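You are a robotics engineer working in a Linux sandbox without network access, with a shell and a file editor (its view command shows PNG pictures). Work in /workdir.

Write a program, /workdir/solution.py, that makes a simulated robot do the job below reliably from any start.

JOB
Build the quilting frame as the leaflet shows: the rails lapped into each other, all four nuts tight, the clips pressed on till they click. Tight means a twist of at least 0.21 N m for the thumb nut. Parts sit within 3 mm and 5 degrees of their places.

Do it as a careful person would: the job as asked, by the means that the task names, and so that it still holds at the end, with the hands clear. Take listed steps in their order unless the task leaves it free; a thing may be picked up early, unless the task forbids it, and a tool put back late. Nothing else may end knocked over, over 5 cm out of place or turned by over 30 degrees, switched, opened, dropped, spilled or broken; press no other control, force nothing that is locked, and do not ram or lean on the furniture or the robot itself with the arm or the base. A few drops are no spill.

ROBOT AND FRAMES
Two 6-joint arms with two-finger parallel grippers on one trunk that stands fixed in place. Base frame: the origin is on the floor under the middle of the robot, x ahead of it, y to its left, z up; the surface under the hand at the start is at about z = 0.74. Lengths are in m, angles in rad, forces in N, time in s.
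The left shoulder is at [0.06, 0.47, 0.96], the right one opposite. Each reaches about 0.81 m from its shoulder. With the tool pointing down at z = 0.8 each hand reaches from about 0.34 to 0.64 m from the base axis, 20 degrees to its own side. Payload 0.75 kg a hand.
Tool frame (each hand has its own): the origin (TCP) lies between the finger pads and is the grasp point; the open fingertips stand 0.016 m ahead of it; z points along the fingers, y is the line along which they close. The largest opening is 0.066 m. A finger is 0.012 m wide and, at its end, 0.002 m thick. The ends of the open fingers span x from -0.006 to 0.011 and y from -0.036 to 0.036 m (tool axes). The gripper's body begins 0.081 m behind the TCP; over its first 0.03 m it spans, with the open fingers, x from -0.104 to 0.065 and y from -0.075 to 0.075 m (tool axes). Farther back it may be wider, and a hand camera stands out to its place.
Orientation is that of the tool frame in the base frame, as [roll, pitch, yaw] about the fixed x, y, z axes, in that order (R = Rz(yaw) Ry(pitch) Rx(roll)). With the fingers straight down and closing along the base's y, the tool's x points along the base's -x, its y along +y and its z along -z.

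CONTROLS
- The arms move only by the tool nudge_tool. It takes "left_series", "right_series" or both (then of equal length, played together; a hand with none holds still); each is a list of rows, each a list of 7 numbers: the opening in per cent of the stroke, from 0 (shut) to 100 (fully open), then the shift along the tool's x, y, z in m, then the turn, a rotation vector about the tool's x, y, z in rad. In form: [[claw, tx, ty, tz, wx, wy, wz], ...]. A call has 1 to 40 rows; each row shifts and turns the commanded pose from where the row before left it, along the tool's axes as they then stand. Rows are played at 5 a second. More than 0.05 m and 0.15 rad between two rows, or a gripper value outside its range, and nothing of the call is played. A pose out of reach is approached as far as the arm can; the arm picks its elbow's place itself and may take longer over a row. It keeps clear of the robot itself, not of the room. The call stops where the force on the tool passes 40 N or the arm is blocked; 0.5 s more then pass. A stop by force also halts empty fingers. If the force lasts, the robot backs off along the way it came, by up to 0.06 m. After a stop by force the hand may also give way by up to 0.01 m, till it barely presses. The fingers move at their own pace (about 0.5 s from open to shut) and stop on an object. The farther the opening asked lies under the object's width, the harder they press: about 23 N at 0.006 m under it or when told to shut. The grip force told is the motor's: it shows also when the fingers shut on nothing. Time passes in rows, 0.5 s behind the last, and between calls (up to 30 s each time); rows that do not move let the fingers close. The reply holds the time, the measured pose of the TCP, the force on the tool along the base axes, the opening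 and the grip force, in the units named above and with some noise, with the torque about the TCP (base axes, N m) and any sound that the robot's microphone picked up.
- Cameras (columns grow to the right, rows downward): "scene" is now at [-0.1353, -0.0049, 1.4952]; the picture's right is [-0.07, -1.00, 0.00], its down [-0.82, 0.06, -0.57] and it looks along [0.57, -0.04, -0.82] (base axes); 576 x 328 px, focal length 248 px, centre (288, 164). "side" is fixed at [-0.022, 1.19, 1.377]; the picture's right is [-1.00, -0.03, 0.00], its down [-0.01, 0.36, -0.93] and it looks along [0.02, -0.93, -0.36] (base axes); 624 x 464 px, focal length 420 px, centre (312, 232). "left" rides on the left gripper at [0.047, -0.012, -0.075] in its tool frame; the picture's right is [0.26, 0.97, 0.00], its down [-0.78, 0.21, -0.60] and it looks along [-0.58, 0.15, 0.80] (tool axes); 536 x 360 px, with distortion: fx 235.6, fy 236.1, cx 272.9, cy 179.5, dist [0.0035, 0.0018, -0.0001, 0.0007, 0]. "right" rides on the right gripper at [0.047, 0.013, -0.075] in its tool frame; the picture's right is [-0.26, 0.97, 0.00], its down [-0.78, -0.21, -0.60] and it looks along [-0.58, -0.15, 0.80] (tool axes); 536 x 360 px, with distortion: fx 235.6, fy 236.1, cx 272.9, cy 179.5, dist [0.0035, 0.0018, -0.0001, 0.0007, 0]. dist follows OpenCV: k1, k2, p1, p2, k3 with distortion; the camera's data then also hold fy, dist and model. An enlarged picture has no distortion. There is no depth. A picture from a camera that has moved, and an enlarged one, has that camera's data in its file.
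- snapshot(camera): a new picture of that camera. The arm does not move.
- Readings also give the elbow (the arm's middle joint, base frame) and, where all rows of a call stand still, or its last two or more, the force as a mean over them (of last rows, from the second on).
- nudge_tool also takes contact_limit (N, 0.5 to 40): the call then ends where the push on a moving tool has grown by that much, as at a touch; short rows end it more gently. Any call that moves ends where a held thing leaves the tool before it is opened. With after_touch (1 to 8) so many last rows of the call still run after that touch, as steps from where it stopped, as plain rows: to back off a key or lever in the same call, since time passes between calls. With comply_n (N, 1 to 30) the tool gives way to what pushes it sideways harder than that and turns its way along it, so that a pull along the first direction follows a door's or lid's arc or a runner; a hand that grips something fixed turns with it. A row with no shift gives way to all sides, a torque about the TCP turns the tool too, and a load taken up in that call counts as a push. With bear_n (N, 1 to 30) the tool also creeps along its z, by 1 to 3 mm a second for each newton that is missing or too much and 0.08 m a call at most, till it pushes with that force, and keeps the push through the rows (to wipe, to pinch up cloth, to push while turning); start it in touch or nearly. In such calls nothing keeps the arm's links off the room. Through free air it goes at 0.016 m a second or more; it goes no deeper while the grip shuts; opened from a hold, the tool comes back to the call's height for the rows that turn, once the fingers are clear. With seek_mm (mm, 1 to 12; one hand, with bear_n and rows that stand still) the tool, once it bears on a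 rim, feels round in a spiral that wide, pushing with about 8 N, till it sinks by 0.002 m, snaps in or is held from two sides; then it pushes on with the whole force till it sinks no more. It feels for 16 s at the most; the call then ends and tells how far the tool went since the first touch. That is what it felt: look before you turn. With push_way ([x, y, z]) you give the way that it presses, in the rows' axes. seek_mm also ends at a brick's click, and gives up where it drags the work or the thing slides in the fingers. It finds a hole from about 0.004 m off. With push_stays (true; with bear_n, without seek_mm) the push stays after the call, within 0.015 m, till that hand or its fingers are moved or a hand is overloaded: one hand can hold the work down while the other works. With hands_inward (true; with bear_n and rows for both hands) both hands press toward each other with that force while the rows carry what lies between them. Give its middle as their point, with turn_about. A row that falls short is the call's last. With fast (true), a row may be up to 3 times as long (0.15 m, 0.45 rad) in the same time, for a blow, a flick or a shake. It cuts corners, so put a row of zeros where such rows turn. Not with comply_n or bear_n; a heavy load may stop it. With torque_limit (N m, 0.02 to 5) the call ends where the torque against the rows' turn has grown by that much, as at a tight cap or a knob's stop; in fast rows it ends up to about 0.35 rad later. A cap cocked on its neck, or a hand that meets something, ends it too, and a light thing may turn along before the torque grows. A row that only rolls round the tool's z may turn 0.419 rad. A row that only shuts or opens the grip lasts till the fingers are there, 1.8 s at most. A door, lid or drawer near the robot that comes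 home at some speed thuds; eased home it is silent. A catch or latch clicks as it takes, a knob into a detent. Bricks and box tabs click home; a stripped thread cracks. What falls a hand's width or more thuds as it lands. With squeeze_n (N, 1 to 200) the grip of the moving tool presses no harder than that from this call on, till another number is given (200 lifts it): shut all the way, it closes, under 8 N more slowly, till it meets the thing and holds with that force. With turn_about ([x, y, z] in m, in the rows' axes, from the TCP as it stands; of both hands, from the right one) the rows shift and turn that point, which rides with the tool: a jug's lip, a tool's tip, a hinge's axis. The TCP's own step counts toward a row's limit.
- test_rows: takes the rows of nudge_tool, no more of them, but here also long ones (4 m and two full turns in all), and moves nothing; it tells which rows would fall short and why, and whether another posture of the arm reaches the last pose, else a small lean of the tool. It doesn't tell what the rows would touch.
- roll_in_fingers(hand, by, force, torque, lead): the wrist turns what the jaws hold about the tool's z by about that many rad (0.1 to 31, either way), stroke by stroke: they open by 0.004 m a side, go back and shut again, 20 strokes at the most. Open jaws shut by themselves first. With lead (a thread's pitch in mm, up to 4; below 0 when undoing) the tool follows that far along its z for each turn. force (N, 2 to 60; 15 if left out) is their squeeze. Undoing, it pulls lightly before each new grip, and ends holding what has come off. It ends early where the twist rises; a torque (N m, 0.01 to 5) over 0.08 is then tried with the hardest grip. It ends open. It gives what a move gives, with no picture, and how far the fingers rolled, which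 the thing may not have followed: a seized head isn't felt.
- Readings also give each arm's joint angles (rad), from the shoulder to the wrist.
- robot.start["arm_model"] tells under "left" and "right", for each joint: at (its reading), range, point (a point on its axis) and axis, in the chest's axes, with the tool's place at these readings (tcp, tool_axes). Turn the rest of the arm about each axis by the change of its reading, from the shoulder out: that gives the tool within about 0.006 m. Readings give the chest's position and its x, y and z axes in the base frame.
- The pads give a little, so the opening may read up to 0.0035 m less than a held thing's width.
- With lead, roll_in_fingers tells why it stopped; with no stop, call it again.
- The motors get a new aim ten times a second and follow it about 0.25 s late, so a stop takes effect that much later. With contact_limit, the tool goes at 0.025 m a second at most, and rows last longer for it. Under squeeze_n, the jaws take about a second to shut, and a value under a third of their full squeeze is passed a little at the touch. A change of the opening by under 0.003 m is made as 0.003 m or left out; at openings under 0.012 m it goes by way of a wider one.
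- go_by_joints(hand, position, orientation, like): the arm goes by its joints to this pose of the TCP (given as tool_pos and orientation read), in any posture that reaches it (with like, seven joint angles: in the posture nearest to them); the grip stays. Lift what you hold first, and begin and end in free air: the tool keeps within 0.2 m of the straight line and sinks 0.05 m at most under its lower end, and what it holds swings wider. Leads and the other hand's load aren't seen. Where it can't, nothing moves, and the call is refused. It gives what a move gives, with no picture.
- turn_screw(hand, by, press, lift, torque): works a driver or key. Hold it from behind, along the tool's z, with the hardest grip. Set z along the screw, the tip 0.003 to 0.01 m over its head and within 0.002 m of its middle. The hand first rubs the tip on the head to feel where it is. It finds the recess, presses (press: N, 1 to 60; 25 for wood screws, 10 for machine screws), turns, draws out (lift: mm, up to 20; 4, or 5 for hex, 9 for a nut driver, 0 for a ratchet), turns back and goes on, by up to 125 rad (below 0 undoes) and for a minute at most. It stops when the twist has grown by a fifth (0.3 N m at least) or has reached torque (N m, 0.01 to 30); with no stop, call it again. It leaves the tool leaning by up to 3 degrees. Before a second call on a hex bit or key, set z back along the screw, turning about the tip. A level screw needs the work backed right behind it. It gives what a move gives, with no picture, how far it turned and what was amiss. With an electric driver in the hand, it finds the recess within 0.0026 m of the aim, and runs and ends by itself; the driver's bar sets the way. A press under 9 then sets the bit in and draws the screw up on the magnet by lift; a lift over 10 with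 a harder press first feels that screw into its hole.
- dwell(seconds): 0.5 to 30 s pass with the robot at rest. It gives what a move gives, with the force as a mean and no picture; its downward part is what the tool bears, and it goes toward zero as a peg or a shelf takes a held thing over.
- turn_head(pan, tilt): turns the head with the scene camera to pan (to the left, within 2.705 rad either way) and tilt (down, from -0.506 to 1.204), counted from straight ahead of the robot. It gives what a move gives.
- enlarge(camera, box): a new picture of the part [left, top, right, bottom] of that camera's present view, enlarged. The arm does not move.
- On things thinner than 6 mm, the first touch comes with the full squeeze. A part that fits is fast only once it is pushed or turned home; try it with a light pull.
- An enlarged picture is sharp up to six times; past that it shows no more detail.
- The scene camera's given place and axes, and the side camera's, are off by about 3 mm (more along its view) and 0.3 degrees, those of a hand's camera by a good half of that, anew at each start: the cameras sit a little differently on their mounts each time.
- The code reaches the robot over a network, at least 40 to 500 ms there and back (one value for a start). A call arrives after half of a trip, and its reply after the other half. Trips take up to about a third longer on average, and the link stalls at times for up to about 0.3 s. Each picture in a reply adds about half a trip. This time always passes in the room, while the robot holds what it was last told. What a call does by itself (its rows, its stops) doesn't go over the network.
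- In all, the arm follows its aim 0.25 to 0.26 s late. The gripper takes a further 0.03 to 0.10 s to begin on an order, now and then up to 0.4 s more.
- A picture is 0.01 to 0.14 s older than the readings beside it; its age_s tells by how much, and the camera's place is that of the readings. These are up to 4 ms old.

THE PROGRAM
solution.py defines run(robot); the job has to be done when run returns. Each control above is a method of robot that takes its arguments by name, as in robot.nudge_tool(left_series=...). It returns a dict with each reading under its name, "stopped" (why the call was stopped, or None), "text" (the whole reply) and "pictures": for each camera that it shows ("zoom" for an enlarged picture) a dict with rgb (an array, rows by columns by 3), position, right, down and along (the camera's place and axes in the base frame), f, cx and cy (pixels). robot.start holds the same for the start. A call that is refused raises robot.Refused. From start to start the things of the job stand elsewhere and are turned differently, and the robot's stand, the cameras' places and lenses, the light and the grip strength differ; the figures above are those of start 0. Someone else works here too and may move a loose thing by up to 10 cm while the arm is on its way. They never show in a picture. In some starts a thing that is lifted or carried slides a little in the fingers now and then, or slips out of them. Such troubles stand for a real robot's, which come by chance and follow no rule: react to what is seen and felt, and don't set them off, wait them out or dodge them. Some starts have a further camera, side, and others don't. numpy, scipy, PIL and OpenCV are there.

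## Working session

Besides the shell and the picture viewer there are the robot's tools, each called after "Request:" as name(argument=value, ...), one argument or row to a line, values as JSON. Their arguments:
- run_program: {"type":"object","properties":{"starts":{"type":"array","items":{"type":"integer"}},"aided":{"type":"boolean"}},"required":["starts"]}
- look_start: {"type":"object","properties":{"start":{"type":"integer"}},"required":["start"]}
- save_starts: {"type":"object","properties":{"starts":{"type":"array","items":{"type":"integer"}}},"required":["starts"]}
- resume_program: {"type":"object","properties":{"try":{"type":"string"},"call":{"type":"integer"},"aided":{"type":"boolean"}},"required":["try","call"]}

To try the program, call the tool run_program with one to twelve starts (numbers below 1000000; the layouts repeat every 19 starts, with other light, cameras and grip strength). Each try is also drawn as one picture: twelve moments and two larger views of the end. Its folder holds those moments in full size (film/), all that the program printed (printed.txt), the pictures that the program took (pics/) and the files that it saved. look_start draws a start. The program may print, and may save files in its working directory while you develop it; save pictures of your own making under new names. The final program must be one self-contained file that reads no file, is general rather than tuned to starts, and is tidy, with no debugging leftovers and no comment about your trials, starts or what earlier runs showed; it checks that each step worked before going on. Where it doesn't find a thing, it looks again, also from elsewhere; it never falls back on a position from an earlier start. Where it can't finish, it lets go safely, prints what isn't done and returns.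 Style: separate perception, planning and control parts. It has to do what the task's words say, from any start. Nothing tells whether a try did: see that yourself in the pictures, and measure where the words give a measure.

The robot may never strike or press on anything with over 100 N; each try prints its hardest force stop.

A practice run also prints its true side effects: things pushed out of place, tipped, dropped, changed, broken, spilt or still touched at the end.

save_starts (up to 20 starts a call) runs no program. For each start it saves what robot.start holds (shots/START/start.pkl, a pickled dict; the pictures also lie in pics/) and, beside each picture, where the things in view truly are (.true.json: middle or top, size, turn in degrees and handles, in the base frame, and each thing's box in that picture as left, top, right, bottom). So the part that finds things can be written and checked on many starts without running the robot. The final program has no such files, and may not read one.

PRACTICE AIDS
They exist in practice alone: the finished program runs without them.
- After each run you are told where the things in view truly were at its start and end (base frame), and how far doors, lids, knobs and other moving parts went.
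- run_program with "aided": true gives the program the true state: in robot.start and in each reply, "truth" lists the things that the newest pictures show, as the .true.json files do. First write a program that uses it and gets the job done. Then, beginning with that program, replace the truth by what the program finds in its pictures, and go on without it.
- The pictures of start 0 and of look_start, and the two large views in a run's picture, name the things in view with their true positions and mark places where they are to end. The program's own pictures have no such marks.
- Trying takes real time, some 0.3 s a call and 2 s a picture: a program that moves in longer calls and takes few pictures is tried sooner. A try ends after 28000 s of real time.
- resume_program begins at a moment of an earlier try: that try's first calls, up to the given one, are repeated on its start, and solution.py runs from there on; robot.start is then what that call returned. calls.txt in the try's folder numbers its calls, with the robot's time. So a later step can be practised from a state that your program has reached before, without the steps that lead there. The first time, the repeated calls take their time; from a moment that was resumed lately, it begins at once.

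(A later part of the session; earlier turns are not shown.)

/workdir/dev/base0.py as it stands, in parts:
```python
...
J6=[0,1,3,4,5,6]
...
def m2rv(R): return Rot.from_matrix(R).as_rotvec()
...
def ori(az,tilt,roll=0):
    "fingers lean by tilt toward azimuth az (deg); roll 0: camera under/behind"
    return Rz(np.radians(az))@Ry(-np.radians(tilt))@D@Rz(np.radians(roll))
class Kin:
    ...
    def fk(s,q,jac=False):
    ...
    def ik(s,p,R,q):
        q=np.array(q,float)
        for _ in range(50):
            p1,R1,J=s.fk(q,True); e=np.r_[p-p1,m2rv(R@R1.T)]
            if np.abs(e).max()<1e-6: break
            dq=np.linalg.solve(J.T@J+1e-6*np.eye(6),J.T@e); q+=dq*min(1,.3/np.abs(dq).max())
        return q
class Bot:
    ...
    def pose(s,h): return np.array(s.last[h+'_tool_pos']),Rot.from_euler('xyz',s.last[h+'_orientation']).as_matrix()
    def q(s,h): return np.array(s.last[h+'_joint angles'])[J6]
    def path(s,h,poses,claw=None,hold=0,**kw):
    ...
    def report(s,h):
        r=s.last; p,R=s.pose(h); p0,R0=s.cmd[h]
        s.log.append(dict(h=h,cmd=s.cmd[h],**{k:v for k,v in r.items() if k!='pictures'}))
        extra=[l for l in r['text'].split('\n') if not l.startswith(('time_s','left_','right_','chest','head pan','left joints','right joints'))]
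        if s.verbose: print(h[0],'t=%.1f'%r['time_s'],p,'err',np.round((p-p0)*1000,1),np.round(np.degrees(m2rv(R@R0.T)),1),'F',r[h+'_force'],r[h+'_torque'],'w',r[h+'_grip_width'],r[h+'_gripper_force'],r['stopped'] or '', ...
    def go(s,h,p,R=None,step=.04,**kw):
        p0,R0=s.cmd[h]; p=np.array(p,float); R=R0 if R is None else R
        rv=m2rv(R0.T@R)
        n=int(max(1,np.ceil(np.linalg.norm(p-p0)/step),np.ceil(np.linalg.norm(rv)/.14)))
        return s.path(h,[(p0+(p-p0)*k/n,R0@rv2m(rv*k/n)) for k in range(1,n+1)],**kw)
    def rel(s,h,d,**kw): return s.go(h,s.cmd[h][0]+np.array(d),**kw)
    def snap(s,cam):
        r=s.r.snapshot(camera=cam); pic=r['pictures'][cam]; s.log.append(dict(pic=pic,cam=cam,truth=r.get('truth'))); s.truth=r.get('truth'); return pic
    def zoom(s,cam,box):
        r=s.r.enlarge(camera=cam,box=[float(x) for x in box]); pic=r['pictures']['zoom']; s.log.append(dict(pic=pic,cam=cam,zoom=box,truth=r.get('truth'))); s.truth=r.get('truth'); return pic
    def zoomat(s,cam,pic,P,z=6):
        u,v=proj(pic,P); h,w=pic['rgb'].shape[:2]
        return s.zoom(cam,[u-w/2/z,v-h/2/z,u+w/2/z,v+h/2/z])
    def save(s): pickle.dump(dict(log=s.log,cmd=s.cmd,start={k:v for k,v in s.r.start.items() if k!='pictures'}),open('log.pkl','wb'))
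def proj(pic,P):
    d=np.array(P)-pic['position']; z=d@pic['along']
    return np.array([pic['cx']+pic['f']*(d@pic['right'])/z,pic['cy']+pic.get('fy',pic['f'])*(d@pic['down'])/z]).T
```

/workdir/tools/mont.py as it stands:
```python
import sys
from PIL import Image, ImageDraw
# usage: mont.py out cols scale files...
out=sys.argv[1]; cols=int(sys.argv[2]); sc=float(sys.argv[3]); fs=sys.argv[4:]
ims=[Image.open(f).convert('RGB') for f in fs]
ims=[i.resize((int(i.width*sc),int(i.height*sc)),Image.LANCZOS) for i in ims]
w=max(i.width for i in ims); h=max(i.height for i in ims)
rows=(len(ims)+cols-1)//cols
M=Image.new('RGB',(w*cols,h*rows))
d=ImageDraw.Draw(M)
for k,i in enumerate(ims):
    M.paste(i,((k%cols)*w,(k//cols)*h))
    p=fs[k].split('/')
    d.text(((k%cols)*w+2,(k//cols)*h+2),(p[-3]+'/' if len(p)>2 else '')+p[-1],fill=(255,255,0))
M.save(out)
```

```bash
cd /workdir; cat > tmp/cal.py <<'EOF'
import sys; sys.path.insert(0,'/workdir/dev'); sys.path.insert(0,'/workdir/tools')
from base0 import *
import cv2
for run in ['006_start0','006_start19']:
    L=pickle.load(open(f'runs/{run}/log.pkl','rb'))
    K=Kin(L['start'],'right')
    th={}
    E=[]
    for i,e in enumerate(L['log']):
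        if e.get('stopped'): print(i,e['stopped'],e['right_tool_pos'],e['right_orientation'],e['right_joint angles'],e['cmd'][0], L['log'][i-2]['right_joint angles'])
        for t in e.get('truth') or []: th[(t['name'],tuple(t['centre']))]=t
        if e.get('h')=='right':
            p,R=K.fk(np.array(e['right_joint angles'])[J6]); E.append(np.r_[(p-e['right_tool_pos'])*1000,np.degrees(m2rv(R@Rot.from_euler('xyz',e['right_orientation']).as_matrix().T))])
    print('fk err',np.mean(E,0),np.std(E,0))
    print(len(th))
    ims=[]
    for e in [e for e in L['log'] if 'pic' in e][:6]:
        im=e['pic']['rgb'].copy()
        for (n,c),t in th.items():
            if n in('washer','thumb nut','turned leg'):
                u=proj(e['pic'],[c[0],c[1],t['foot_top_z'][1]]); cv2.circle(im,(int(u[0]),int(u[1])),2,(255,0,255),-1)
        ims.append(im)
    cv2.imwrite(f'tmp/{run}.png',np.vstack([np.hstack(ims[:3]),np.hstack(ims[3:])])[...,::-1])
EOF
python3 tmp/cal.py; python3 tools/mont.py tmp/a.png 1 1 tmp/006_start0.png tmp/006_start19.png
```

```text
72 stopped in row 16 (right hand): the force on the tool passed its limit at 49 N (the readings are from after the stop); the commanded pose is now the measured one [0.4292, -0.5431, 0.8026] [-1.957, -0.799, -0.71] [-0.709, 0.693, 0.0, 2.328, 1.824, 1.274, 0.853] [ 0.4856 -0.3884  0.9048] [-0.7, 0.436, 0.0, 2.183, 1.41, 1.045, 3.058]
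fk err [-0.0129  0.0167 -0.0849 -0.0144 -0.0009 -0.006 ] [0.2717 0.2754 0.3046 0.0486 0.0561 0.0688]
20
72 stopped in row 16 (right hand): the force on the tool passed its limit at 58 N (the readings are from after the stop); the commanded pose is now the measured one [0.4306, -0.5434, 0.8041] [-1.97, -0.827, -0.676] [-0.71, 0.688, 0.0, 2.314, 1.799, 1.271, 0.841] [ 0.4856 -0.3884  0.9048] [-0.695, 0.428, 0.0, 2.18, 1.395, 1.045, 3.053]
fk err [ 0.0237  0.0279 -0.0855  0.002   0.004   0.0095] [0.2637 0.2909 0.3506 0.0491 0.0605 0.064 ]
20
```

View /workdir/tmp/a.png

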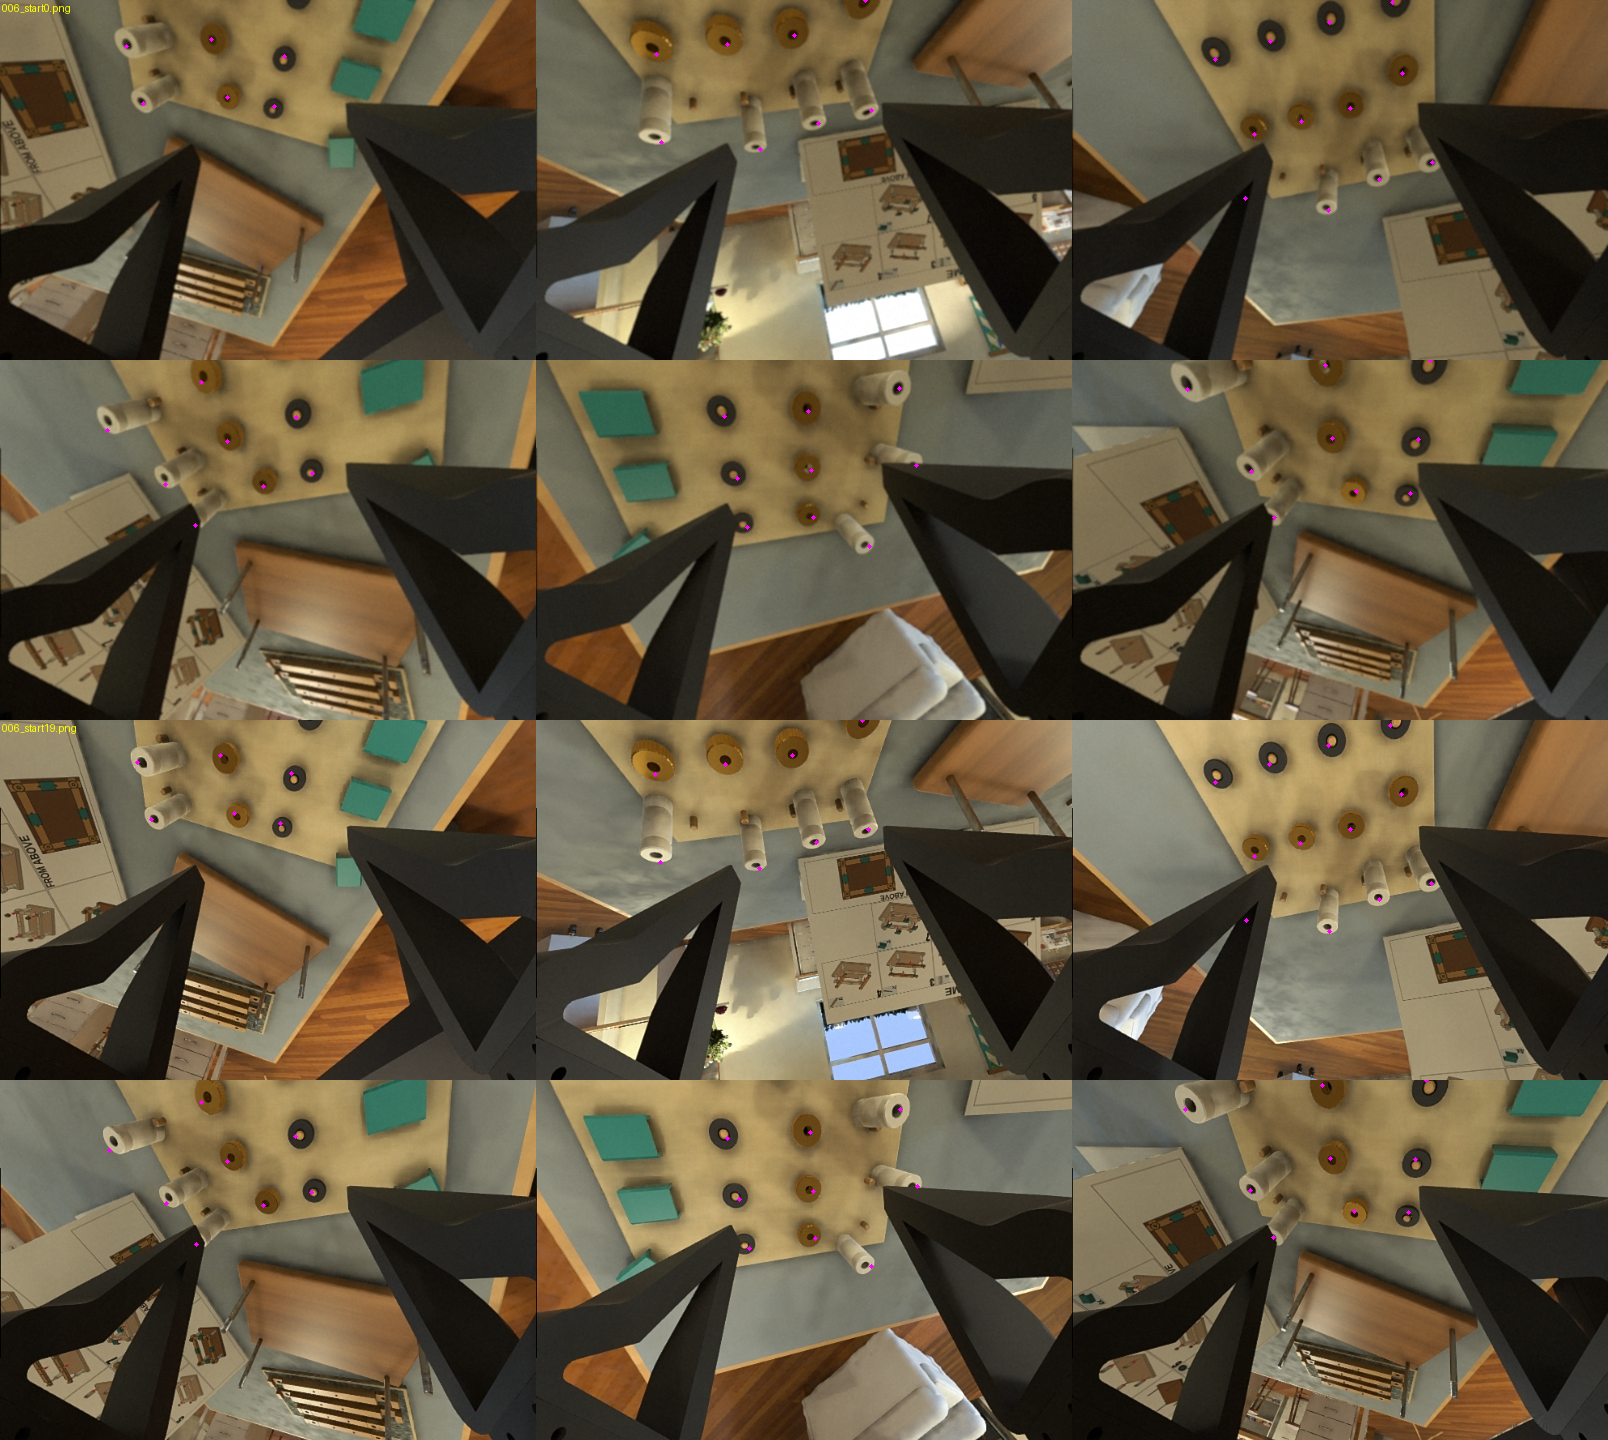

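```bash
cd /workdir
cat > solution.py <<'EOF'
import sys; sys.path.insert(0,'/workdir/dev')
from base0 import *
def run(robot):
    b=Bot(robot); b.verbose=False
    b.go('left',[.22,.62,1.05],ori(40,0))
    rng=np.random.default_rng(0)
    R=ori(35,20); p=np.array([.5,-.15,.93])
    b.last=robot.go_by_joints(hand='right',position=list(p+[0,0,.05]),orientation=list(Rot.from_matrix(R).as_euler('xyz')))
    b.cmd['right']=(p+[0,0,.05],R); b.verbose=True; b.report('right'); b.go('right',p,R); b.verbose=False
    K=b.kin['right']; q=K.ik(p,R,b.q('right'))
    out=[]
    def rec(tag,qc): out.append((tag,qc.copy(),K.ik(*b.pose('right'),qc),b.q('right'),b.last['right_force'],b.last['right_torque']))
    st=np.array([.002,.002,.002,.003,.003,.003])
    qc=q.copy()
    for d in [1]*20+[-1]*30+[1]*15:
        qc=qc+d*st; b.path('right',[K.fk(qc)]); rec('stair',qc)
    for amp,n,rep in((.025,12,1),(.02,8,2),(.015,20,1),(.03,30,1)):
        for k in range(8):
            qt=q+rng.uniform(-.02,.02,6)
            b.path('right',[K.fk(qt)]+[K.fk(qt+np.array([1,1,-1,1.3,1.3,1.3])*amp*(-1)**i*(1-i/n)) for i in range(n+1) for _ in range(rep)]); rec(f'dither{amp},{n},{rep}',qt)
    for amp,n in((.03,1),(.03,8)):
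        for k in range(8):
            qt=q+rng.uniform(-.02,.02,6); sg=np.array([1,1,-1,1,1,1])
            b.path('right',[K.fk(qt)]+[K.fk(qt-sg*amp)]*2+[K.fk(qt-sg*amp*(1-(i+1)/n)) for i in range(n)]); rec(f'ramp{amp},{n}',qt)
    pickle.dump((out,K),open('fr.pkl','wb'))
EOF
```

```text
(no output)
```

Request:
run_program(
  starts=[0,19],
  aided=true,
)

```text
start 0: the program ran to its end; ended at 252 s after 116 calls; force stops 0; side effects: none; picture: runs/007_start0/film.png
truly, at the start (base frame, m): frame base middle [0.5, -0.099, 0.797], turned -17.0 degrees; long rail middle [0.536, 0.098, 0.757], turned 4.0 degrees; short rail middle [0.528, 0.206, 0.757], turned 4.0 degrees; long rail middle [0.532, 0.152, 0.757], turned 4.0 degrees; short rail middle [0.524, 0.26, 0.757], turned 4.0 degrees; turned leg middle [0.594, -0.307, 0.778], turned 92.0 degrees; turned leg middle [0.6, -0.36, 0.778], turned 92.0 degrees; washer middle [0.462, -0.373, 0.757], turned -90.0 degrees; turned leg middle [0.628, -0.423, 0.778], turned 119.0 degrees; washer middle [0.462, -0.427, 0.757], turned -90.0 degrees; turned leg middle [0.587, -0.504, 0.778], turned 117.0 degrees; washer middle [0.462, -0.481, 0.757], turned -90.0 degrees; thumb nut middle [0.517, -0.318, 0.756], turned -76.0 degrees; quilt clip middle [0.369, -0.292, 0.756], turned 112.0 degrees; thumb nut middle [0.537, -0.373, 0.756], turned -90.0 degrees; quilt clip middle [0.387, -0.373, 0.756], turned 0.0 degrees
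truly, at the end (base frame, m): frame base middle [0.5, -0.099, 0.797], turned -17.0 degrees; long rail middle [0.536, 0.098, 0.757], turned 4.0 degrees; short rail middle [0.528, 0.206, 0.757], turned 4.0 degrees; long rail middle [0.532, 0.152, 0.757], turned 4.0 degrees; short rail middle [0.524, 0.26, 0.757], turned 4.0 degrees; turned leg middle [0.594, -0.307, 0.778], turned 92.0 degrees; turned leg middle [0.6, -0.36, 0.778], turned 92.0 degrees; turned leg middle [0.628, -0.423, 0.778], turned 119.0 degrees; turned leg middle [0.587, -0.504, 0.778], turned 117.0 degrees; thumb nut middle [0.517, -0.318, 0.756], turned -76.0 degrees; quilt clip middle [0.369, -0.292, 0.756], turned 112.0 degrees; thumb nut middle [0.537, -0.373, 0.756], turned -90.0 degrees; quilt clip middle [0.387, -0.373, 0.756], turned 0.0 degrees; thumb nut middle [0.537, -0.427, 0.756], turned -90.0 degrees; quilt clip middle [0.387, -0.427, 0.756], turned 0.0 degrees; thumb nut middle [0.537, -0.481, 0.756], turned -90.0 degrees
r t=5.6 [ 0.4953 -0.1518  0.9706] err [-4.7 -1.8 -9.4] [-1.   1.3 -0.1] F [-2.9, -2.0, -0.5] [-0.04, 0.08, 0.0] w 0.0659 0.1  
r t=6.6 [ 0.4976 -0.1505  0.9268] err [-2.4 -0.5 -3.2] [-0.6  0.7  0.1] F [-0.3, 0.2, 0.8] [-0.03, 0.03, 0.01] w 0.0659 0.1

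start 19: the program ran to its end; ended at 282 s after 116 calls; force stops 0; side effects: none; picture: runs/007_start19/film.png
truly, at the start (base frame, m): frame base middle [0.5, -0.099, 0.797], turned -17.0 degrees; long rail middle [0.536, 0.098, 0.757], turned 4.0 degrees; short rail middle [0.528, 0.206, 0.757], turned 4.0 degrees; long rail middle [0.532, 0.152, 0.757], turned 4.0 degrees; short rail middle [0.524, 0.26, 0.757], turned 4.0 degrees; turned leg middle [0.594, -0.307, 0.778], turned 92.0 degrees; washer middle [0.462, -0.319, 0.757], turned -90.0 degrees; turned leg middle [0.6, -0.36, 0.778], turned 92.0 degrees; washer middle [0.462, -0.373, 0.757], turned -90.0 degrees; turned leg middle [0.628, -0.423, 0.778], turned 119.0 degrees; washer middle [0.462, -0.427, 0.757], turned -90.0 degrees; turned leg middle [0.587, -0.504, 0.778], turned 117.0 degrees; washer middle [0.462, -0.481, 0.757], turned -90.0 degrees; thumb nut middle [0.517, -0.318, 0.756], turned -76.0 degrees; quilt clip middle [0.369, -0.292, 0.756], turned 112.0 degrees; thumb nut middle [0.537, -0.373, 0.756], turned -90.0 degrees
truly, at the end (base frame, m): frame base middle [0.5, -0.099, 0.797], turned -17.0 degrees; long rail middle [0.536, 0.098, 0.757], turned 4.0 degrees; short rail middle [0.528, 0.206, 0.757], turned 4.0 degrees; long rail middle [0.532, 0.152, 0.757], turned 4.0 degrees; short rail middle [0.524, 0.26, 0.757], turned 4.0 degrees; turned leg middle [0.594, -0.307, 0.778], turned 92.0 degrees; turned leg middle [0.6, -0.36, 0.778], turned 92.0 degrees; turned leg middle [0.628, -0.423, 0.778], turned 119.0 degrees; turned leg middle [0.587, -0.504, 0.778], turned 117.0 degrees; thumb nut middle [0.517, -0.318, 0.756], turned -76.0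 degrees; quilt clip middle [0.369, -0.292, 0.756], turned 112.0 degrees; thumb nut middle [0.537, -0.373, 0.756], turned -90.0 degrees; quilt clip middle [0.387, -0.373, 0.756], turned 0.0 degrees; thumb nut middle [0.537, -0.427, 0.756], turned -90.0 degrees; quilt clip middle [0.387, -0.427, 0.756], turned 0.0 degrees; thumb nut middle [0.537, -0.481, 0.756], turned -90.0 degrees
r t=5.9 [ 0.495  -0.1524  0.9708] err [-5.  -2.4 -9.2] [-0.8  1.5 -0.1] F [-3.0, -2.0, -0.9] [-0.06, 0.11, 0.01] w 0.066 0.0  
r t=7.1 [ 0.4978 -0.1502  0.9278] err [-2.2 -0.2 -2.2] [-0.4  0.7  0. ] F [-0.2, 0.8, 1.7] [-0.02, 0.08, -0.03] w 0.066 0.1
```

```bash
cd /workdir; python3 -c "import matplotlib; print(matplotlib.__version__)"; pip list 2>/dev/null | head -40; cat > tmp/fr.py <<'EOF'
import sys; sys.path.insert(0,'/workdir/dev')
from base0 import *
import glob
for f in sorted(glob.glob('runs/007*/fr.pkl')):
    out,K=pickle.load(open(f,'rb'))
    S=[o for o in out if o[0]=='stair']
    for j in range(6): print(j,' '.join('%d'%round((o[2][j]-o[1][j])*1000) for o in S))
    for tag in dict.fromkeys(o[0] for o in out if o[0]!='stair'):
        E=np.array([o[2]-o[1] for o in out if o[0]==tag])*1000
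        P=np.array([K.fk(o[2])[0]-K.fk(o[1])[0] for o in out if o[0]==tag])*1000
        print(tag,E.mean(0).round(1),E.std(0).round(1),P.mean(0).round(1),P.std(0).round(2))
EOF
python3 tmp/fr.py
```

```text
0 1 -1 -3 -3 -2 -4 -4 -2 -2 -3 -4 -3 -2 -2 -4 -1 -3 -1 -3 -1 1 3 2 3 0 2 2 4 3 3 1 3 3 4 4 2 3 2 2 0 2 1 3 5 4 5 -1 2 4 3 0 -2 -4 -2 -2 -1 -1 -3 -4 -4 0 -3 -4 0 -1
1 3 4 3 2 6 6 5 4 8 8 5 6 8 7 5 7 7 7 7 6 10 12 13 16 18 20 22 24 26 29 30 31 32 35 35 33 35 38 35 36 35 35 36 34 33 33 35 32 35 36 32 30 27 25 23 21 19 17 14 13 11 9 7 7 5
2 8 7 9 10 9 8 5 5 3 2 2 6 4 2 6 4 3 2 2 1 3 5 9 10 11 12 9 11 11 8 9 9 12 11 14 14 15 11 14 12 13 14 15 16 14 17 10 15 13 12 10 8 6 8 5 3 4 12 10 8 6 4 5 5 5
3 -5 -2 -4 -2 -4 -1 -1 -3 -2 -1 -1 -2 -5 -5 -2 -4 -1 -3 -1 -4 2 2 2 2 5 -3 2 3 4 0 4 -3 2 -3 3 3 1 5 4 5 3 3 3 0 1 -1 6 0 -3 -1 0 -1 0 -3 -5 -4 -2 2 3 2 -6 -2 -2 -2 -4
4 -1 -1 -7 -8 -4 -5 -6 -5 4 3 -2 -3 0 -2 -5 -2 -6 -3 -3 -2 4 5 -1 -1 3 4 -1 0 4 3 5 5 0 4 3 -3 -1 5 0 4 -1 0 4 2 -1 0 4 -1 4 6 0 -4 -4 -5 -5 0 -3 -7 -7 -4 -6 -4 -8 -5 -3
5 3 -6 0 -2 3 -1 -3 -1 -2 -3 -7 -6 0 -2 -4 1 -4 -1 -1 1 -5 2 0 6 4 2 0 4 3 4 1 4 4 4 5 4 -1 -1 -3 -1 -1 0 3 6 6 10 -7 4 6 5 -3 -5 -1 1 -1 0 -3 -7 -8 -9 7 1 0 -3 4
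dither0.025,12,1 [ 0.8 22.1  9.2 -1.3  1.5  0.2] [1.  2.9 1.7 2.6 3.2 2.7] [ -3.1  -2.  -15.3] [0.45 0.41 1.52]
dither0.02,8,2 [ 1.8 18.8  8.8 -1.3  0.6  0.3] [2.  1.6 2.1 3.3 3.  3.3] [ -3.1  -1.3 -13.3] [1.06 0.49 1.01]
dither0.015,20,1 [ 2.1 20.4 13.7 -1.1 -2.2  0.5] [0.6 4.6 2.4 2.7 2.1 3. ] [ -4.   -1.8 -15.7] [0.4  0.47 2.36]
dither0.03,30,1 [ 2.8 15.1 15.7 -3.1 -1.9  3.3] [0.9 1.2 2.  2.2 2.4 2.5] [ -4.3  -1.9 -13.6] [0.46 0.7  0.69]
ramp0.03,1 [ 2.2  1.2 24.7 -5.8 -7.8  0.6] [2.  0.8 3.1 3.  3.6 3.7] [-4.5 -2.9 -8.8] [0.42 0.67 0.54]
ramp0.03,8 [-1.1  0.6 24.  -5.2 -7.5 -0.2] [1.1 1.8 2.7 1.8 2.6 3.4] [-3.4 -4.3 -8.2] [0.47 0.43 0.37]
0 -1 -2 -3 -3 -5 -3 -2 -3 -3 -2 -2 0 -2 -2 -1 -2 -4 -3 -4 -5 -3 -1 0 2 3 2 2 2 2 1 3 5 4 3 0 1 3 3 2 1 1 0 2 1 3 3 4 4 3 2 1 -1 -3 -4 -5 -4 1 -2 -4 -3 -3 -1 -3 -3 -3
1 4 4 3 8 5 4 5 4 6 7 5 3 0 7 6 6 5 7 8 6 9 11 15 16 18 19 22 23 26 27 29 31 31 34 36 37 34 35 38 35 35 36 35 37 35 38 35 37 35 36 34 32 29 26 25 22 20 18 16 13 13 10 10 9 7
2 3 4 7 2 2 6 5 3 4 2 6 10 12 9 9 7 6 6 2 3 4 7 5 9 9 8 7 10 9 11 13 12 13 11 12 13 16 16 12 15 12 13 15 13 15 11 8 9 8 9 5 2 4 2 4 3 8 7 7 7 2 3 2 -1 8
3 -1 -3 -3 -3 0 -3 -4 -3 -2 -3 -3 -5 -3 -1 -5 -4 -1 -3 -3 -3 -1 -1 2 -1 -3 -2 3 0 2 4 -1 0 2 0 4 7 0 1 4 5 5 8 2 4 -1 0 0 -1 2 5 -2 -3 -3 -1 3 0 -5 -5 1 -1 -1 -5 -6 -3 -5
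4 2 -3 -3 2 1 -3 -1 -3 4 0 -4 -6 -8 -1 -3 -5 -5 2 5 -1 6 7 9 4 5 6 1 3 5 7 7 4 -3 2 3 4 -2 1 5 6 7 5 2 7 6 9 -1 1 4 5 2 0 0 -1 -5 -4 -4 -8 -8 -4 6 -1 -1 1 -1
5 -2 -4 -7 -5 -9 3 2 0 -1 -5 -7 4 0 0 0 -2 -9 -4 -6 -8 -4 1 1 4 6 3 -2 -2 -2 -2 1 1 4 2 -1 2 4 5 -3 -2 -3 -2 1 1 3 5 7 7 7 -4 2 1 -4 -5 -10 -8 6 2 -1 -2 -4 -2 -6 2 0
dither0.025,12,1 [ 1.5 23.   9.8 -1.7 -0.9  2.4] [1.3 3.4 5.1 2.3 4.4 3. ] [ -3.   -1.6 -15.8] [0.84 0.84 1.84]
dither0.02,8,2 [ 3.2 18.8 10.4 -3.   0.4  4.1] [1.7 1.3 2.6 2.7 3.2 2.6] [ -3.8  -1.2 -13.9] [0.73 0.67 0.79]
dither0.015,20,1 [ 3.4 21.3 11.6 -2.9 -0.2  3.7] [0.9 5.  2.4 2.1 3.1 2.2] [ -4.1  -1.3 -15.5] [0.52 0.45 2.37]
dither0.03,30,1 [ 3.7 14.8 16.8 -1.7 -2.7  2.8] [0.5 2.1 2.  1.1 3.2 1.5] [ -4.8  -1.4 -13.8] [0.56 0.37 1.37]
ramp0.03,1 [ 3.6  2.9 22.2 -4.3 -7.2  2.1] [1.5 2.8 3.2 3.7 2.6 3.2] [-4.7 -1.8 -8.9] [0.47 0.67 0.78]
ramp0.03,8 [ 0.7  1.2 22.3 -5.7 -5.1  1. ] [0.9 2.1 3.7 2.3 3.5 2.7] [-3.9 -3.6 -8.1] [0.33 0.53 0.52]Traceback (most recent call last):
  File "<string>", line 1, in <module>
    import matplotlib; print(matplotlib.__version__)
    ^^^^^^^^^^^^^^^^^
ModuleNotFoundError: No module named 'matplotlib'
```

```bash
cd /workdir
cat >> dev/base0.py <<'EOF'
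def settle(b,h,p,R=None,tol=.0006,n=6,**kw):
    v=b.verbose; b.verbose=False
    for k in range(n):
        pm,Rm=b.pose(h); e=np.array(p)-pm
        if np.linalg.norm(e[:2])<tol and abs(e[2])<.0015 and k: break
        b.go(h,b.cmd[h][0]+e,None if R is None or k>1 else R@Rm.T@b.cmd[h][1],**kw)
    b.verbose=v; print('settled',k,np.round((b.pose(h)[0]-p)*1000,1))
def near(b,name,p):
    l=[t for t in b.truth if t['name']==name]
    if not l: return None
    t=min(l,key=lambda t:np.linalg.norm(np.array(t['centre'])-p)); print('   ',name,t['centre'],t['yaw'],t['tilt'],t['foot_top_z']); return t
EOF
cat > solution.py <<'EOF'
import sys; sys.path.insert(0,'/workdir/dev')
from base0 import *
def run(robot):
    b=Bot(robot); h='right'; b.verbose=False
    b.go('left',[.22,.62,1.05],ori(40,0))
    b.go('left',[.0,.72,1.2],ori(100,0))
    side=b.snap('side')
    R=ori(30,0); n=np.array([.517,-.318,.769])
    b.go(h,n+[0,0,.1],R,claw=70); b.go(h,n+[0,0,.05]); settle(b,h,n+[0,0,.035],R); settle(b,h,n)
    b.zoomat('side',side,n,10)
    b.rel(h,[0,0,0],claw=0,hold=3); b.verbose=True
    b.rel(h,[0,0,.15]); b.snap(h); near(b,'thumb nut',b.pose(h)[0])
    s=np.array([.373,-.139,.854])
    b.go(h,s+[0,0,.07]); settle(b,h,s+[0,0,.03],R)
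    b.zoomat('side',side,s,10); t=near(b,'thumb nut',s)
    p=b.pose(h)[0]; p[:2]+=s[:2]-t['centre'][:2]; settle(b,h,p)
    b.zoomat('side',side,s,10); t=near(b,'thumb nut',s)
    b.zoom(h,[180,60,360,180])
    for k in range(4):
        b.rel(h,[0,0,-.005],hold=2)
        b.zoomat('side',side,s,10); t=near(b,'thumb nut',s)
    b.save()
EOF
```

```text
(no output)
```

Request:
run_program(
  starts=[0],
  aided=true,
)

```text
start 0: the program crashed; ended at 29 s after 28 calls; force stops 0; side effects: none; picture: runs/008_start0/film.png
truly, at the start (base frame, m): frame base middle [0.5, -0.099, 0.797], turned -17.0 degrees; long rail middle [0.536, 0.098, 0.757], turned 4.0 degrees; short rail middle [0.528, 0.206, 0.757], turned 4.0 degrees; long rail middle [0.532, 0.152, 0.757], turned 4.0 degrees; short rail middle [0.524, 0.26, 0.757], turned 4.0 degrees; turned leg middle [0.594, -0.307, 0.778], turned 92.0 degrees; turned leg middle [0.6, -0.36, 0.778], turned 92.0 degrees; washer middle [0.462, -0.373, 0.757], turned -90.0 degrees; turned leg middle [0.628, -0.423, 0.778], turned 119.0 degrees; washer middle [0.462, -0.427, 0.757], turned -90.0 degrees; turned leg middle [0.587, -0.504, 0.778], turned 117.0 degrees; washer middle [0.462, -0.481, 0.757], turned -90.0 degrees; thumb nut middle [0.517, -0.318, 0.756], turned -76.0 degrees; quilt clip middle [0.369, -0.292, 0.756], turned 112.0 degrees; thumb nut middle [0.537, -0.373, 0.756], turned -90.0 degrees; quilt clip middle [0.387, -0.373, 0.756], turned 0.0 degrees
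truly, at the end (base frame, m): 
settled 5 [-0.2  0.2 -0.2]
settled 5 [-2.1 -0.5 -1.5]
r t=21.4 [ 0.5145 -0.3187  0.9067] err [ -2.1  -2.2 -15.4] [-1.   1.6 -0.2] F [0.3, -0.1, -2.8] [0.04, -0.04, 0.01] w 0.0266 23.0  
    thumb nut [0.515, -0.318, 0.896] -76.0 2 [0.887, 0.904]
r t=23.3 [ 0.3721 -0.1399  0.9153] err [-0.9 -0.9 -8.7] [-1.3  0.4  0.3] F [-1.3, -1.5, -1.4] [0.08, -0.07, -0.04] w 0.0266 23.0  
settled 5 [-0.3 -0.4  0.4]
Traceback (most recent call last):
  File "solution.py", line 16, in run
    p=b.pose(h)[0]; p[:2]+=s[:2]-t['centre'][:2]; settle(b,h,p)
                                 ~^^^^^^^^^^
TypeError: 'NoneType' object is not subscriptable
```

```bash
cd /workdir; python3 tools/mont.py tmp/a.png 3 .8 $(ls runs/008_start0/pics/*.png | grep -v -e 000_ -e side)
```

```text
(no output)
```

View /workdir/tmp/a.png

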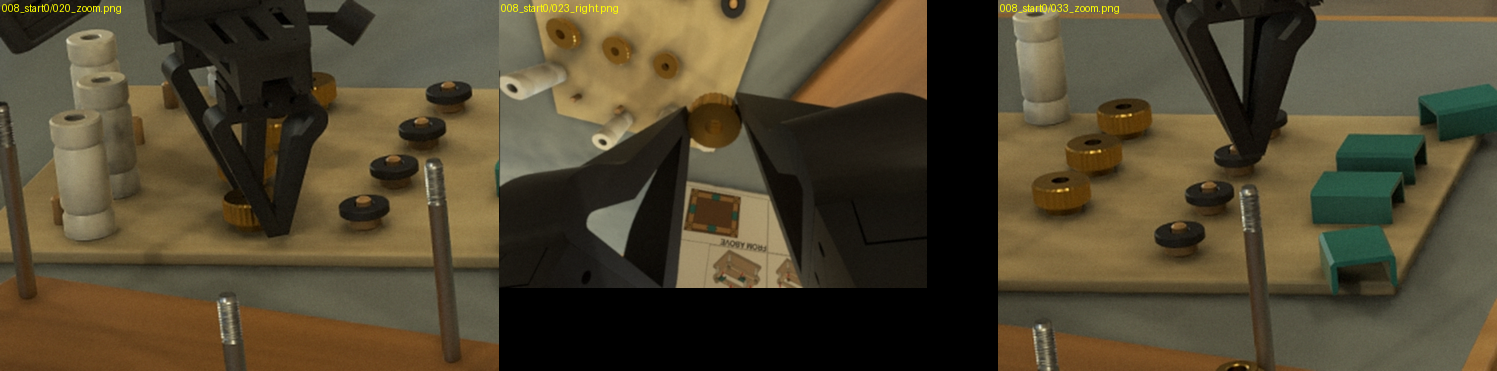

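```bash
cd /workdir; tail -14 runs/008_start0/calls.txt; cat > solution.py <<'EOF'
import sys; sys.path.insert(0,'/workdir/dev')
from base0 import *
def run(robot):
    b=Bot(robot); h='right'; b.verbose=False
    b.go('left',[.22,.62,1.05],ori(40,0))
    b.go('left',[.0,.72,1.2],ori(100,0))
    side=b.snap('side')
    R=ori(30,0); n=np.array([.517,-.318,.769])
    b.go(h,n+[0,0,.1],R,claw=70); b.go(h,n+[0,0,.05]); settle(b,h,n+[0,0,.035],R,n=3); settle(b,h,n,n=3)
    b.rel(h,[0,0,0],claw=0,hold=3); b.verbose=True
    b.rel(h,[0,0,.15]); b.snap(h); near(b,'thumb nut',b.pose(h)[0])
    s=np.array([.373,-.139,.854])
    b.go(h,s+[0,0,.07])
    for k in range(6):
        b.rel(h,[0,0,-.007]);  b.zoom(h,[180,60,360,180]); t=near(b,'thumb nut',s)
    b.save()
EOF
```

```text
15 17.5 s nudge_tool
16 18.3 s nudge_tool
17 18.4 s enlarge
18 20.0 s nudge_tool
19 21.4 s nudge_tool
20 21.5 s snapshot
21 23.3 s nudge_tool
22 24.1 s nudge_tool
23 25.1 s nudge_tool
24 25.9 s nudge_tool
25 26.8 s nudge_tool
26 27.6 s nudge_tool
27 28.4 s nudge_tool
28 28.4 s enlarge
```

Request:
run_program(
  starts=[0,19,38],
  aided=true,
)

```text
start 0: the program ran to its end; ended at 25 s after 27 calls; force stops 0; side effects: frame nut1 is still touched; picture: runs/009_start0/film.png
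truly, at the start (base frame, m): frame base middle [0.5, -0.099, 0.797], turned -17.0 degrees; long rail middle [0.536, 0.098, 0.757], turned 4.0 degrees; short rail middle [0.528, 0.206, 0.757], turned 4.0 degrees; long rail middle [0.532, 0.152, 0.757], turned 4.0 degrees; short rail middle [0.524, 0.26, 0.757], turned 4.0 degrees; turned leg middle [0.594, -0.307, 0.778], turned 92.0 degrees; turned leg middle [0.6, -0.36, 0.778], turned 92.0 degrees; washer middle [0.462, -0.373, 0.757], turned -90.0 degrees; turned leg middle [0.628, -0.423, 0.778], turned 119.0 degrees; washer middle [0.462, -0.427, 0.757], turned -90.0 degrees; turned leg middle [0.587, -0.504, 0.778], turned 117.0 degrees; washer middle [0.462, -0.481, 0.757], turned -90.0 degrees; thumb nut middle [0.517, -0.318, 0.756], turned -76.0 degrees; quilt clip middle [0.369, -0.292, 0.756], turned 112.0 degrees; thumb nut middle [0.537, -0.373, 0.756], turned -90.0 degrees; quilt clip middle [0.387, -0.373, 0.756], turned 0.0 degrees
truly, at the end (base frame, m): frame base middle [0.5, -0.099, 0.797], turned -17.0 degrees; long rail middle [0.536, 0.098, 0.757], turned 4.0 degrees; short rail middle [0.528, 0.206, 0.757], turned 4.0 degrees; long rail middle [0.532, 0.152, 0.757], turned 4.0 degrees; short rail middle [0.524, 0.26, 0.757], turned 4.0 degrees; turned leg middle [0.594, -0.307, 0.778], turned 92.0 degrees; washer middle [0.462, -0.319, 0.757], turned -90.0 degrees; turned leg middle [0.6, -0.36, 0.778], turned 92.0 degrees; turned leg middle [0.628, -0.423, 0.778], turned 119.0 degrees; turned leg middle [0.587, -0.504, 0.778], turned 117.0 degrees; thumb nut middle [0.372, -0.138, 0.871], turned -75.0 degrees; quilt clip middle [0.369, -0.292, 0.756], turned 112.0 degrees; thumb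 nut middle [0.537, -0.373, 0.756], turned -90.0 degrees; quilt clip middle [0.387, -0.373, 0.756], turned 0.0 degrees; thumb nut middle [0.537, -0.427, 0.756], turned -90.0 degrees; quilt clip middle [0.387, -0.427, 0.756], turned 0.0 degrees
settled 2 [-1.3 -0.8 -2.1]
settled 2 [ 0.5  0.6 -0.1]
r t=17.3 [ 0.5169 -0.3177  0.9029] err [ -1.5  -3.1 -15.2] [-1.   1.5 -0.1] F [-0.1, 0.2, -2.0] [0.02, -0.07, 0.0] w 0.0266 22.9  
    thumb nut [0.515, -0.318, 0.891] -76.0 2 [0.882, 0.899]
r t=19.2 [ 0.3719 -0.1414  0.9134] err [ -1.1  -2.4 -10.6] [-1.4  0.7  0.4] F [-1.2, -0.2, -2.5] [0.11, -0.05, -0.01] w 0.0266 23.0  
r t=20.0 [ 0.3737 -0.1398  0.9136] err [ 0.7 -0.8 -3.4] [-1.   0.1  0.3] F [1.8, 1.5, 0.8] [-0.09, 0.09, 0.0] w 0.0266 22.9  
    thumb nut [0.372, -0.139, 0.901] -75.0 1 [0.893, 0.909]
r t=21.0 [ 0.3747 -0.1387  0.9114] err [1.7 0.3 1.4] [-0.5 -0.3  0.3] F [0.1, 1.5, 0.2] [-0.04, 0.06, -0.02] w 0.0266 22.3  
    thumb nut [0.373, -0.137, 0.899] -75.0 1 [0.89, 0.907]
r t=21.9 [ 0.3745 -0.1392  0.9048] err [ 1.5 -0.2  1.8] [-0.5 -0.4  0.3] F [-0.1, -0.1, 1.0] [-0.02, 0.07, 0.02] w 0.0266 22.8  
    thumb nut [0.373, -0.138, 0.892] -75.0 1 [0.884, 0.901]
r t=22.8 [ 0.3741 -0.1394  0.8981] err [ 1.1 -0.4  2.1] [-0.5 -0.4  0.3] F [0.5, 0.7, 0.6] [-0.06, 0.08, -0.03] w 0.0266 22.4  
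    thumb nut [0.372, -0.138, 0.885] -75.0 1 [0.877, 0.894]
r t=23.7 [ 0.3747 -0.1387  0.8911] err [1.7 0.3 2.1] [-0.5 -0.4  0.3] F [0.3, -0.3, 1.3] [-0.07, 0.13, -0.01] w 0.0266 23.6  
    thumb nut [0.373, -0.137, 0.879] -75.0 1 [0.87, 0.887]
r t=24.6 [ 0.3742 -0.1393  0.8837] err [ 1.2 -0.3  1.7] [-0.5 -0.3  0.3] F [0.4, -0.8, 1.2] [-0.06, 0.07, -0.01] w 0.0266 23.1  
    thumb nut [0.372, -0.138, 0.871] -75.0 1 [0.863, 0.88]

start 19: the program ran to its end; ended at 31 s after 25 calls; force stops 0; side effects: none; picture: runs/009_start19/film.png
truly, at the start (base frame, m): frame base middle [0.5, -0.099, 0.797], turned -17.0 degrees; long rail middle [0.536, 0.098, 0.757], turned 4.0 degrees; short rail middle [0.528, 0.206, 0.757], turned 4.0 degrees; long rail middle [0.532, 0.152, 0.757], turned 4.0 degrees; short rail middle [0.524, 0.26, 0.757], turned 4.0 degrees; turned leg middle [0.594, -0.307, 0.778], turned 92.0 degrees; washer middle [0.462, -0.319, 0.757], turned -90.0 degrees; turned leg middle [0.6, -0.36, 0.778], turned 92.0 degrees; washer middle [0.462, -0.373, 0.757], turned -90.0 degrees; turned leg middle [0.628, -0.423, 0.778], turned 119.0 degrees; washer middle [0.462, -0.427, 0.757], turned -90.0 degrees; turned leg middle [0.587, -0.504, 0.778], turned 117.0 degrees; washer middle [0.462, -0.481, 0.757], turned -90.0 degrees; thumb nut middle [0.517, -0.318, 0.756], turned -76.0 degrees; quilt clip middle [0.369, -0.292, 0.756], turned 112.0 degrees; thumb nut middle [0.537, -0.373, 0.756], turned -90.0 degrees
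truly, at the end (base frame, m): frame base middle [0.5, -0.099, 0.797], turned -17.0 degrees; long rail middle [0.536, 0.098, 0.757], turned 4.0 degrees; short rail middle [0.528, 0.206, 0.757], turned 4.0 degrees; long rail middle [0.532, 0.152, 0.757], turned 4.0 degrees; short rail middle [0.524, 0.26, 0.757], turned 4.0 degrees; turned leg middle [0.594, -0.307, 0.778], turned 92.0 degrees; washer middle [0.462, -0.319, 0.757], turned -90.0 degrees; turned leg middle [0.6, -0.36, 0.778], turned 92.0 degrees; turned leg middle [0.628, -0.423, 0.778], turned 119.0 degrees; turned leg middle [0.587, -0.504, 0.778], turned 117.0 degrees; thumb nut middle [0.55, -0.333, 0.756], turned -78.0 degrees; quilt clip middle [0.369, -0.292, 0.756], turned 112.0 degrees; thumb nut middle [0.537, -0.373, 0.756], turned -90.0 degrees; quilt clip middle [0.387, -0.373, 0.756], turned 0.0 degrees; thumb nut middle [0.537, -0.427, 0.756], turned -90.0 degrees; quilt clip middle [0.387, -0.427, 0.756], turned 0.0 degrees
settled 1 [ 0.4 -0.3  0.3]
settled 2 [ 1.  -0.6  0.4]
r t=18.6 [ 0.5078 -0.3203  0.898 ] err [ -2.6  -2.5 -11.6] [-0.8  1.4 -0. ] F [-0.2, 0.0, -1.6] [0.04, -0.07, -0.02] w 0.0 18.6  
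    thumb nut [0.55, -0.333, 0.756] -78.0 0 [0.748, 0.764]
r t=21.3 [ 0.3723 -0.1399  0.9206] err [-0.7 -0.9 -3.4] [-0.9  0.2  0.4] F [-0.7, -0.7, -1.1] [-0.04, -0.01, 0.0] w 0.0 18.6  
r t=22.4 [ 0.3741 -0.1379  0.9194] err [1.1 1.1 2.4] [-0.2 -0.5  0.3] F [1.1, 0.3, 1.1] [-0.1, 0.02, 0.01] w 0.0 18.5  
    thumb nut [0.55, -0.333, 0.756] -78.0 0 [0.748, 0.764]
r t=23.9 [ 0.3741 -0.1381  0.9134] err [1.1 0.9 3.4] [-0.2 -0.6  0.3] F [0.7, 0.6, 1.5] [-0.06, 0.06, 0.03] w 0.0 18.6  
    thumb nut [0.55, -0.333, 0.756] -78.0 0 [0.748, 0.764]
r t=25.5 [ 0.3736 -0.1387  0.9072] err [0.6 0.3 4.2] [-0.2 -0.6  0.2] F [0.5, 0.2, 1.7] [-0.09, 0.01, 0.02] w 0.0 18.5  
    thumb nut [0.55, -0.333, 0.756] -78.0 0 [0.748, 0.764]
r t=27.0 [ 0.3734 -0.1386  0.8996] err [0.4 0.4 3.6] [-0.2 -0.6  0.2] F [-0.3, 0.9, 2.2] [-0.08, 0.1, 0.05] w 0.0 19.2  
    thumb nut [0.55, -0.333, 0.756] -78.0 0 [0.748, 0.764]
r t=28.5 [ 0.3735 -0.1388  0.8923] err [0.5 0.2 3.3] [-0.2 -0.6  0.2] F [-0.2, 1.0, 1.9] [-0.07, 0.03, 0.04] w 0.0 18.4  
    thumb nut [0.55, -0.333, 0.756] -78.0 0 [0.748, 0.764]
r t=30.1 [ 0.3734 -0.1391  0.8852] err [ 0.4 -0.1  3.2] [-0.2 -0.6  0.2] F [-0.1, 0.1, 1.3] [-0.11, 0.04, 0.0] w 0.0 19.2  
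    thumb nut [0.55, -0.333, 0.756] -78.0 0 [0.748, 0.764]

start 38: the program ran to its end; ended at 32 s after 25 calls; force stops 0; side effects: frame nut1 is still touched; picture: runs/009_start38/film.png
truly, at the start (base frame, m): frame base middle [0.5, -0.099, 0.797], turned -17.0 degrees; long rail middle [0.536, 0.098, 0.757], turned 4.0 degrees; short rail middle [0.528, 0.206, 0.757], turned 4.0 degrees; long rail middle [0.532, 0.152, 0.757], turned 4.0 degrees; short rail middle [0.524, 0.26, 0.757], turned 4.0 degrees; turned leg middle [0.594, -0.307, 0.778], turned 92.0 degrees; washer middle [0.463, -0.319, 0.757], turned -90.0 degrees; turned leg middle [0.6, -0.36, 0.778], turned 92.0 degrees; washer middle [0.463, -0.373, 0.757], turned -90.0 degrees; turned leg middle [0.628, -0.423, 0.778], turned 120.0 degrees; washer middle [0.463, -0.427, 0.757], turned -90.0 degrees; turned leg middle [0.587, -0.504, 0.778], turned 117.0 degrees; washer middle [0.463, -0.481, 0.757], turned -90.0 degrees; thumb nut middle [0.517, -0.318, 0.756], turned -76.0 degrees; quilt clip middle [0.369, -0.292, 0.756], turned 112.0 degrees; thumb nut middle [0.538, -0.373, 0.756], turned -90.0 degrees
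truly, at the end (base frame, m): frame base middle [0.5, -0.099, 0.797], turned -17.0 degrees; long rail middle [0.536, 0.098, 0.757], turned 4.0 degrees; short rail middle [0.528, 0.206, 0.757], turned 4.0 degrees; long rail middle [0.532, 0.152, 0.757], turned 4.0 degrees; short rail middle [0.524, 0.26, 0.757], turned 4.0 degrees; turned leg middle [0.594, -0.307, 0.778], turned 92.0 degrees; washer middle [0.463, -0.319, 0.757], turned -90.0 degrees; turned leg middle [0.6, -0.36, 0.778], turned 92.0 degrees; turned leg middle [0.628, -0.423, 0.778], turned 120.0 degrees; turned leg middle [0.587, -0.504, 0.778], turned 117.0 degrees; thumb nut middle [0.374, -0.137, 0.873], turned -75.0 degrees; quilt clip middle [0.369, -0.292, 0.756], turned 112.0 degrees; thumb nut middle [0.538, -0.373, 0.756], turned -90.0 degrees; quilt clip middle [0.388, -0.373, 0.756], turned 0.0 degrees; thumb nut middle [0.538, -0.427, 0.756], turned -90.0 degrees; quilt clip middle [0.388, -0.427, 0.756], turned 0.0 degrees
settled 1 [-0.2  0.   0.7]
settled 2 [-1.3 -0.3 -2.1]
r t=19.0 [ 0.5143 -0.3185  0.9002] err [ -1.3  -1.4 -15.2] [-1.2  1.8 -0.2] F [-0.2, 0.2, -2.9] [0.04, -0.05, 0.02] w 0.0265 24.6  
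    thumb nut [0.515, -0.318, 0.89] -76.0 2 [0.882, 0.899]
r t=21.7 [ 0.3703 -0.142   0.9147] err [-2.7 -3.  -9.3] [-1.3  0.5  0.5] F [-1.1, -1.3, -1.6] [0.07, -0.06, 0.03] w 0.0265 25.2  
r t=22.8 [ 0.3721 -0.1402  0.915 ] err [-0.9 -1.2 -2. ] [-0.8  0.   0.5] F [0.7, 1.4, 0.7] [-0.07, 0.07, 0.0] w 0.0265 25.0  
    thumb nut [0.372, -0.138, 0.904] -75.0 1 [0.895, 0.912]
r t=24.5 [ 0.3734 -0.1394  0.9119] err [ 0.4 -0.4  1.9] [-0.3 -0.4  0.5] F [-0.1, 0.1, 0.9] [-0.05, 0.08, 0.01] w 0.0265 25.2  
    thumb nut [0.374, -0.137, 0.901] -75.0 2 [0.892, 0.909]
r t=26.1 [ 0.3737 -0.1393  0.9055] err [ 0.7 -0.3  2.5] [-0.4 -0.4  0.3] F [0.6, 1.1, 0.9] [-0.07, 0.07, 0.0] w 0.0265 25.8  
    thumb nut [0.374, -0.137, 0.894] -75.0 2 [0.886, 0.903]
r t=27.8 [ 0.3737 -0.1393  0.8987] err [ 0.7 -0.3  2.7] [-0.3 -0.4  0.3] F [0.5, 0.7, 0.1] [-0.03, 0.09, 0.05] w 0.0265 24.9  
    thumb nut [0.374, -0.137, 0.887] -75.0 2 [0.879, 0.896]
r t=29.5 [ 0.3738 -0.1393  0.892 ] err [ 0.8 -0.3  3. ] [-0.3 -0.4  0.3] F [0.1, 0.6, 1.0] [-0.06, 0.04, 0.01] w 0.0265 24.8  
    thumb nut [0.374, -0.137, 0.881] -75.0 2 [0.872, 0.889]
r t=31.3 [ 0.3735 -0.1396  0.8845] err [ 0.5 -0.6  2.5] [-0.4 -0.4  0.3] F [0.1, -0.1, 0.6] [-0.07, 0.05, -0.04] w 0.0265 25.2  
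    thumb nut [0.374, -0.137, 0.873] -75.0 1 [0.865, 0.882]
```

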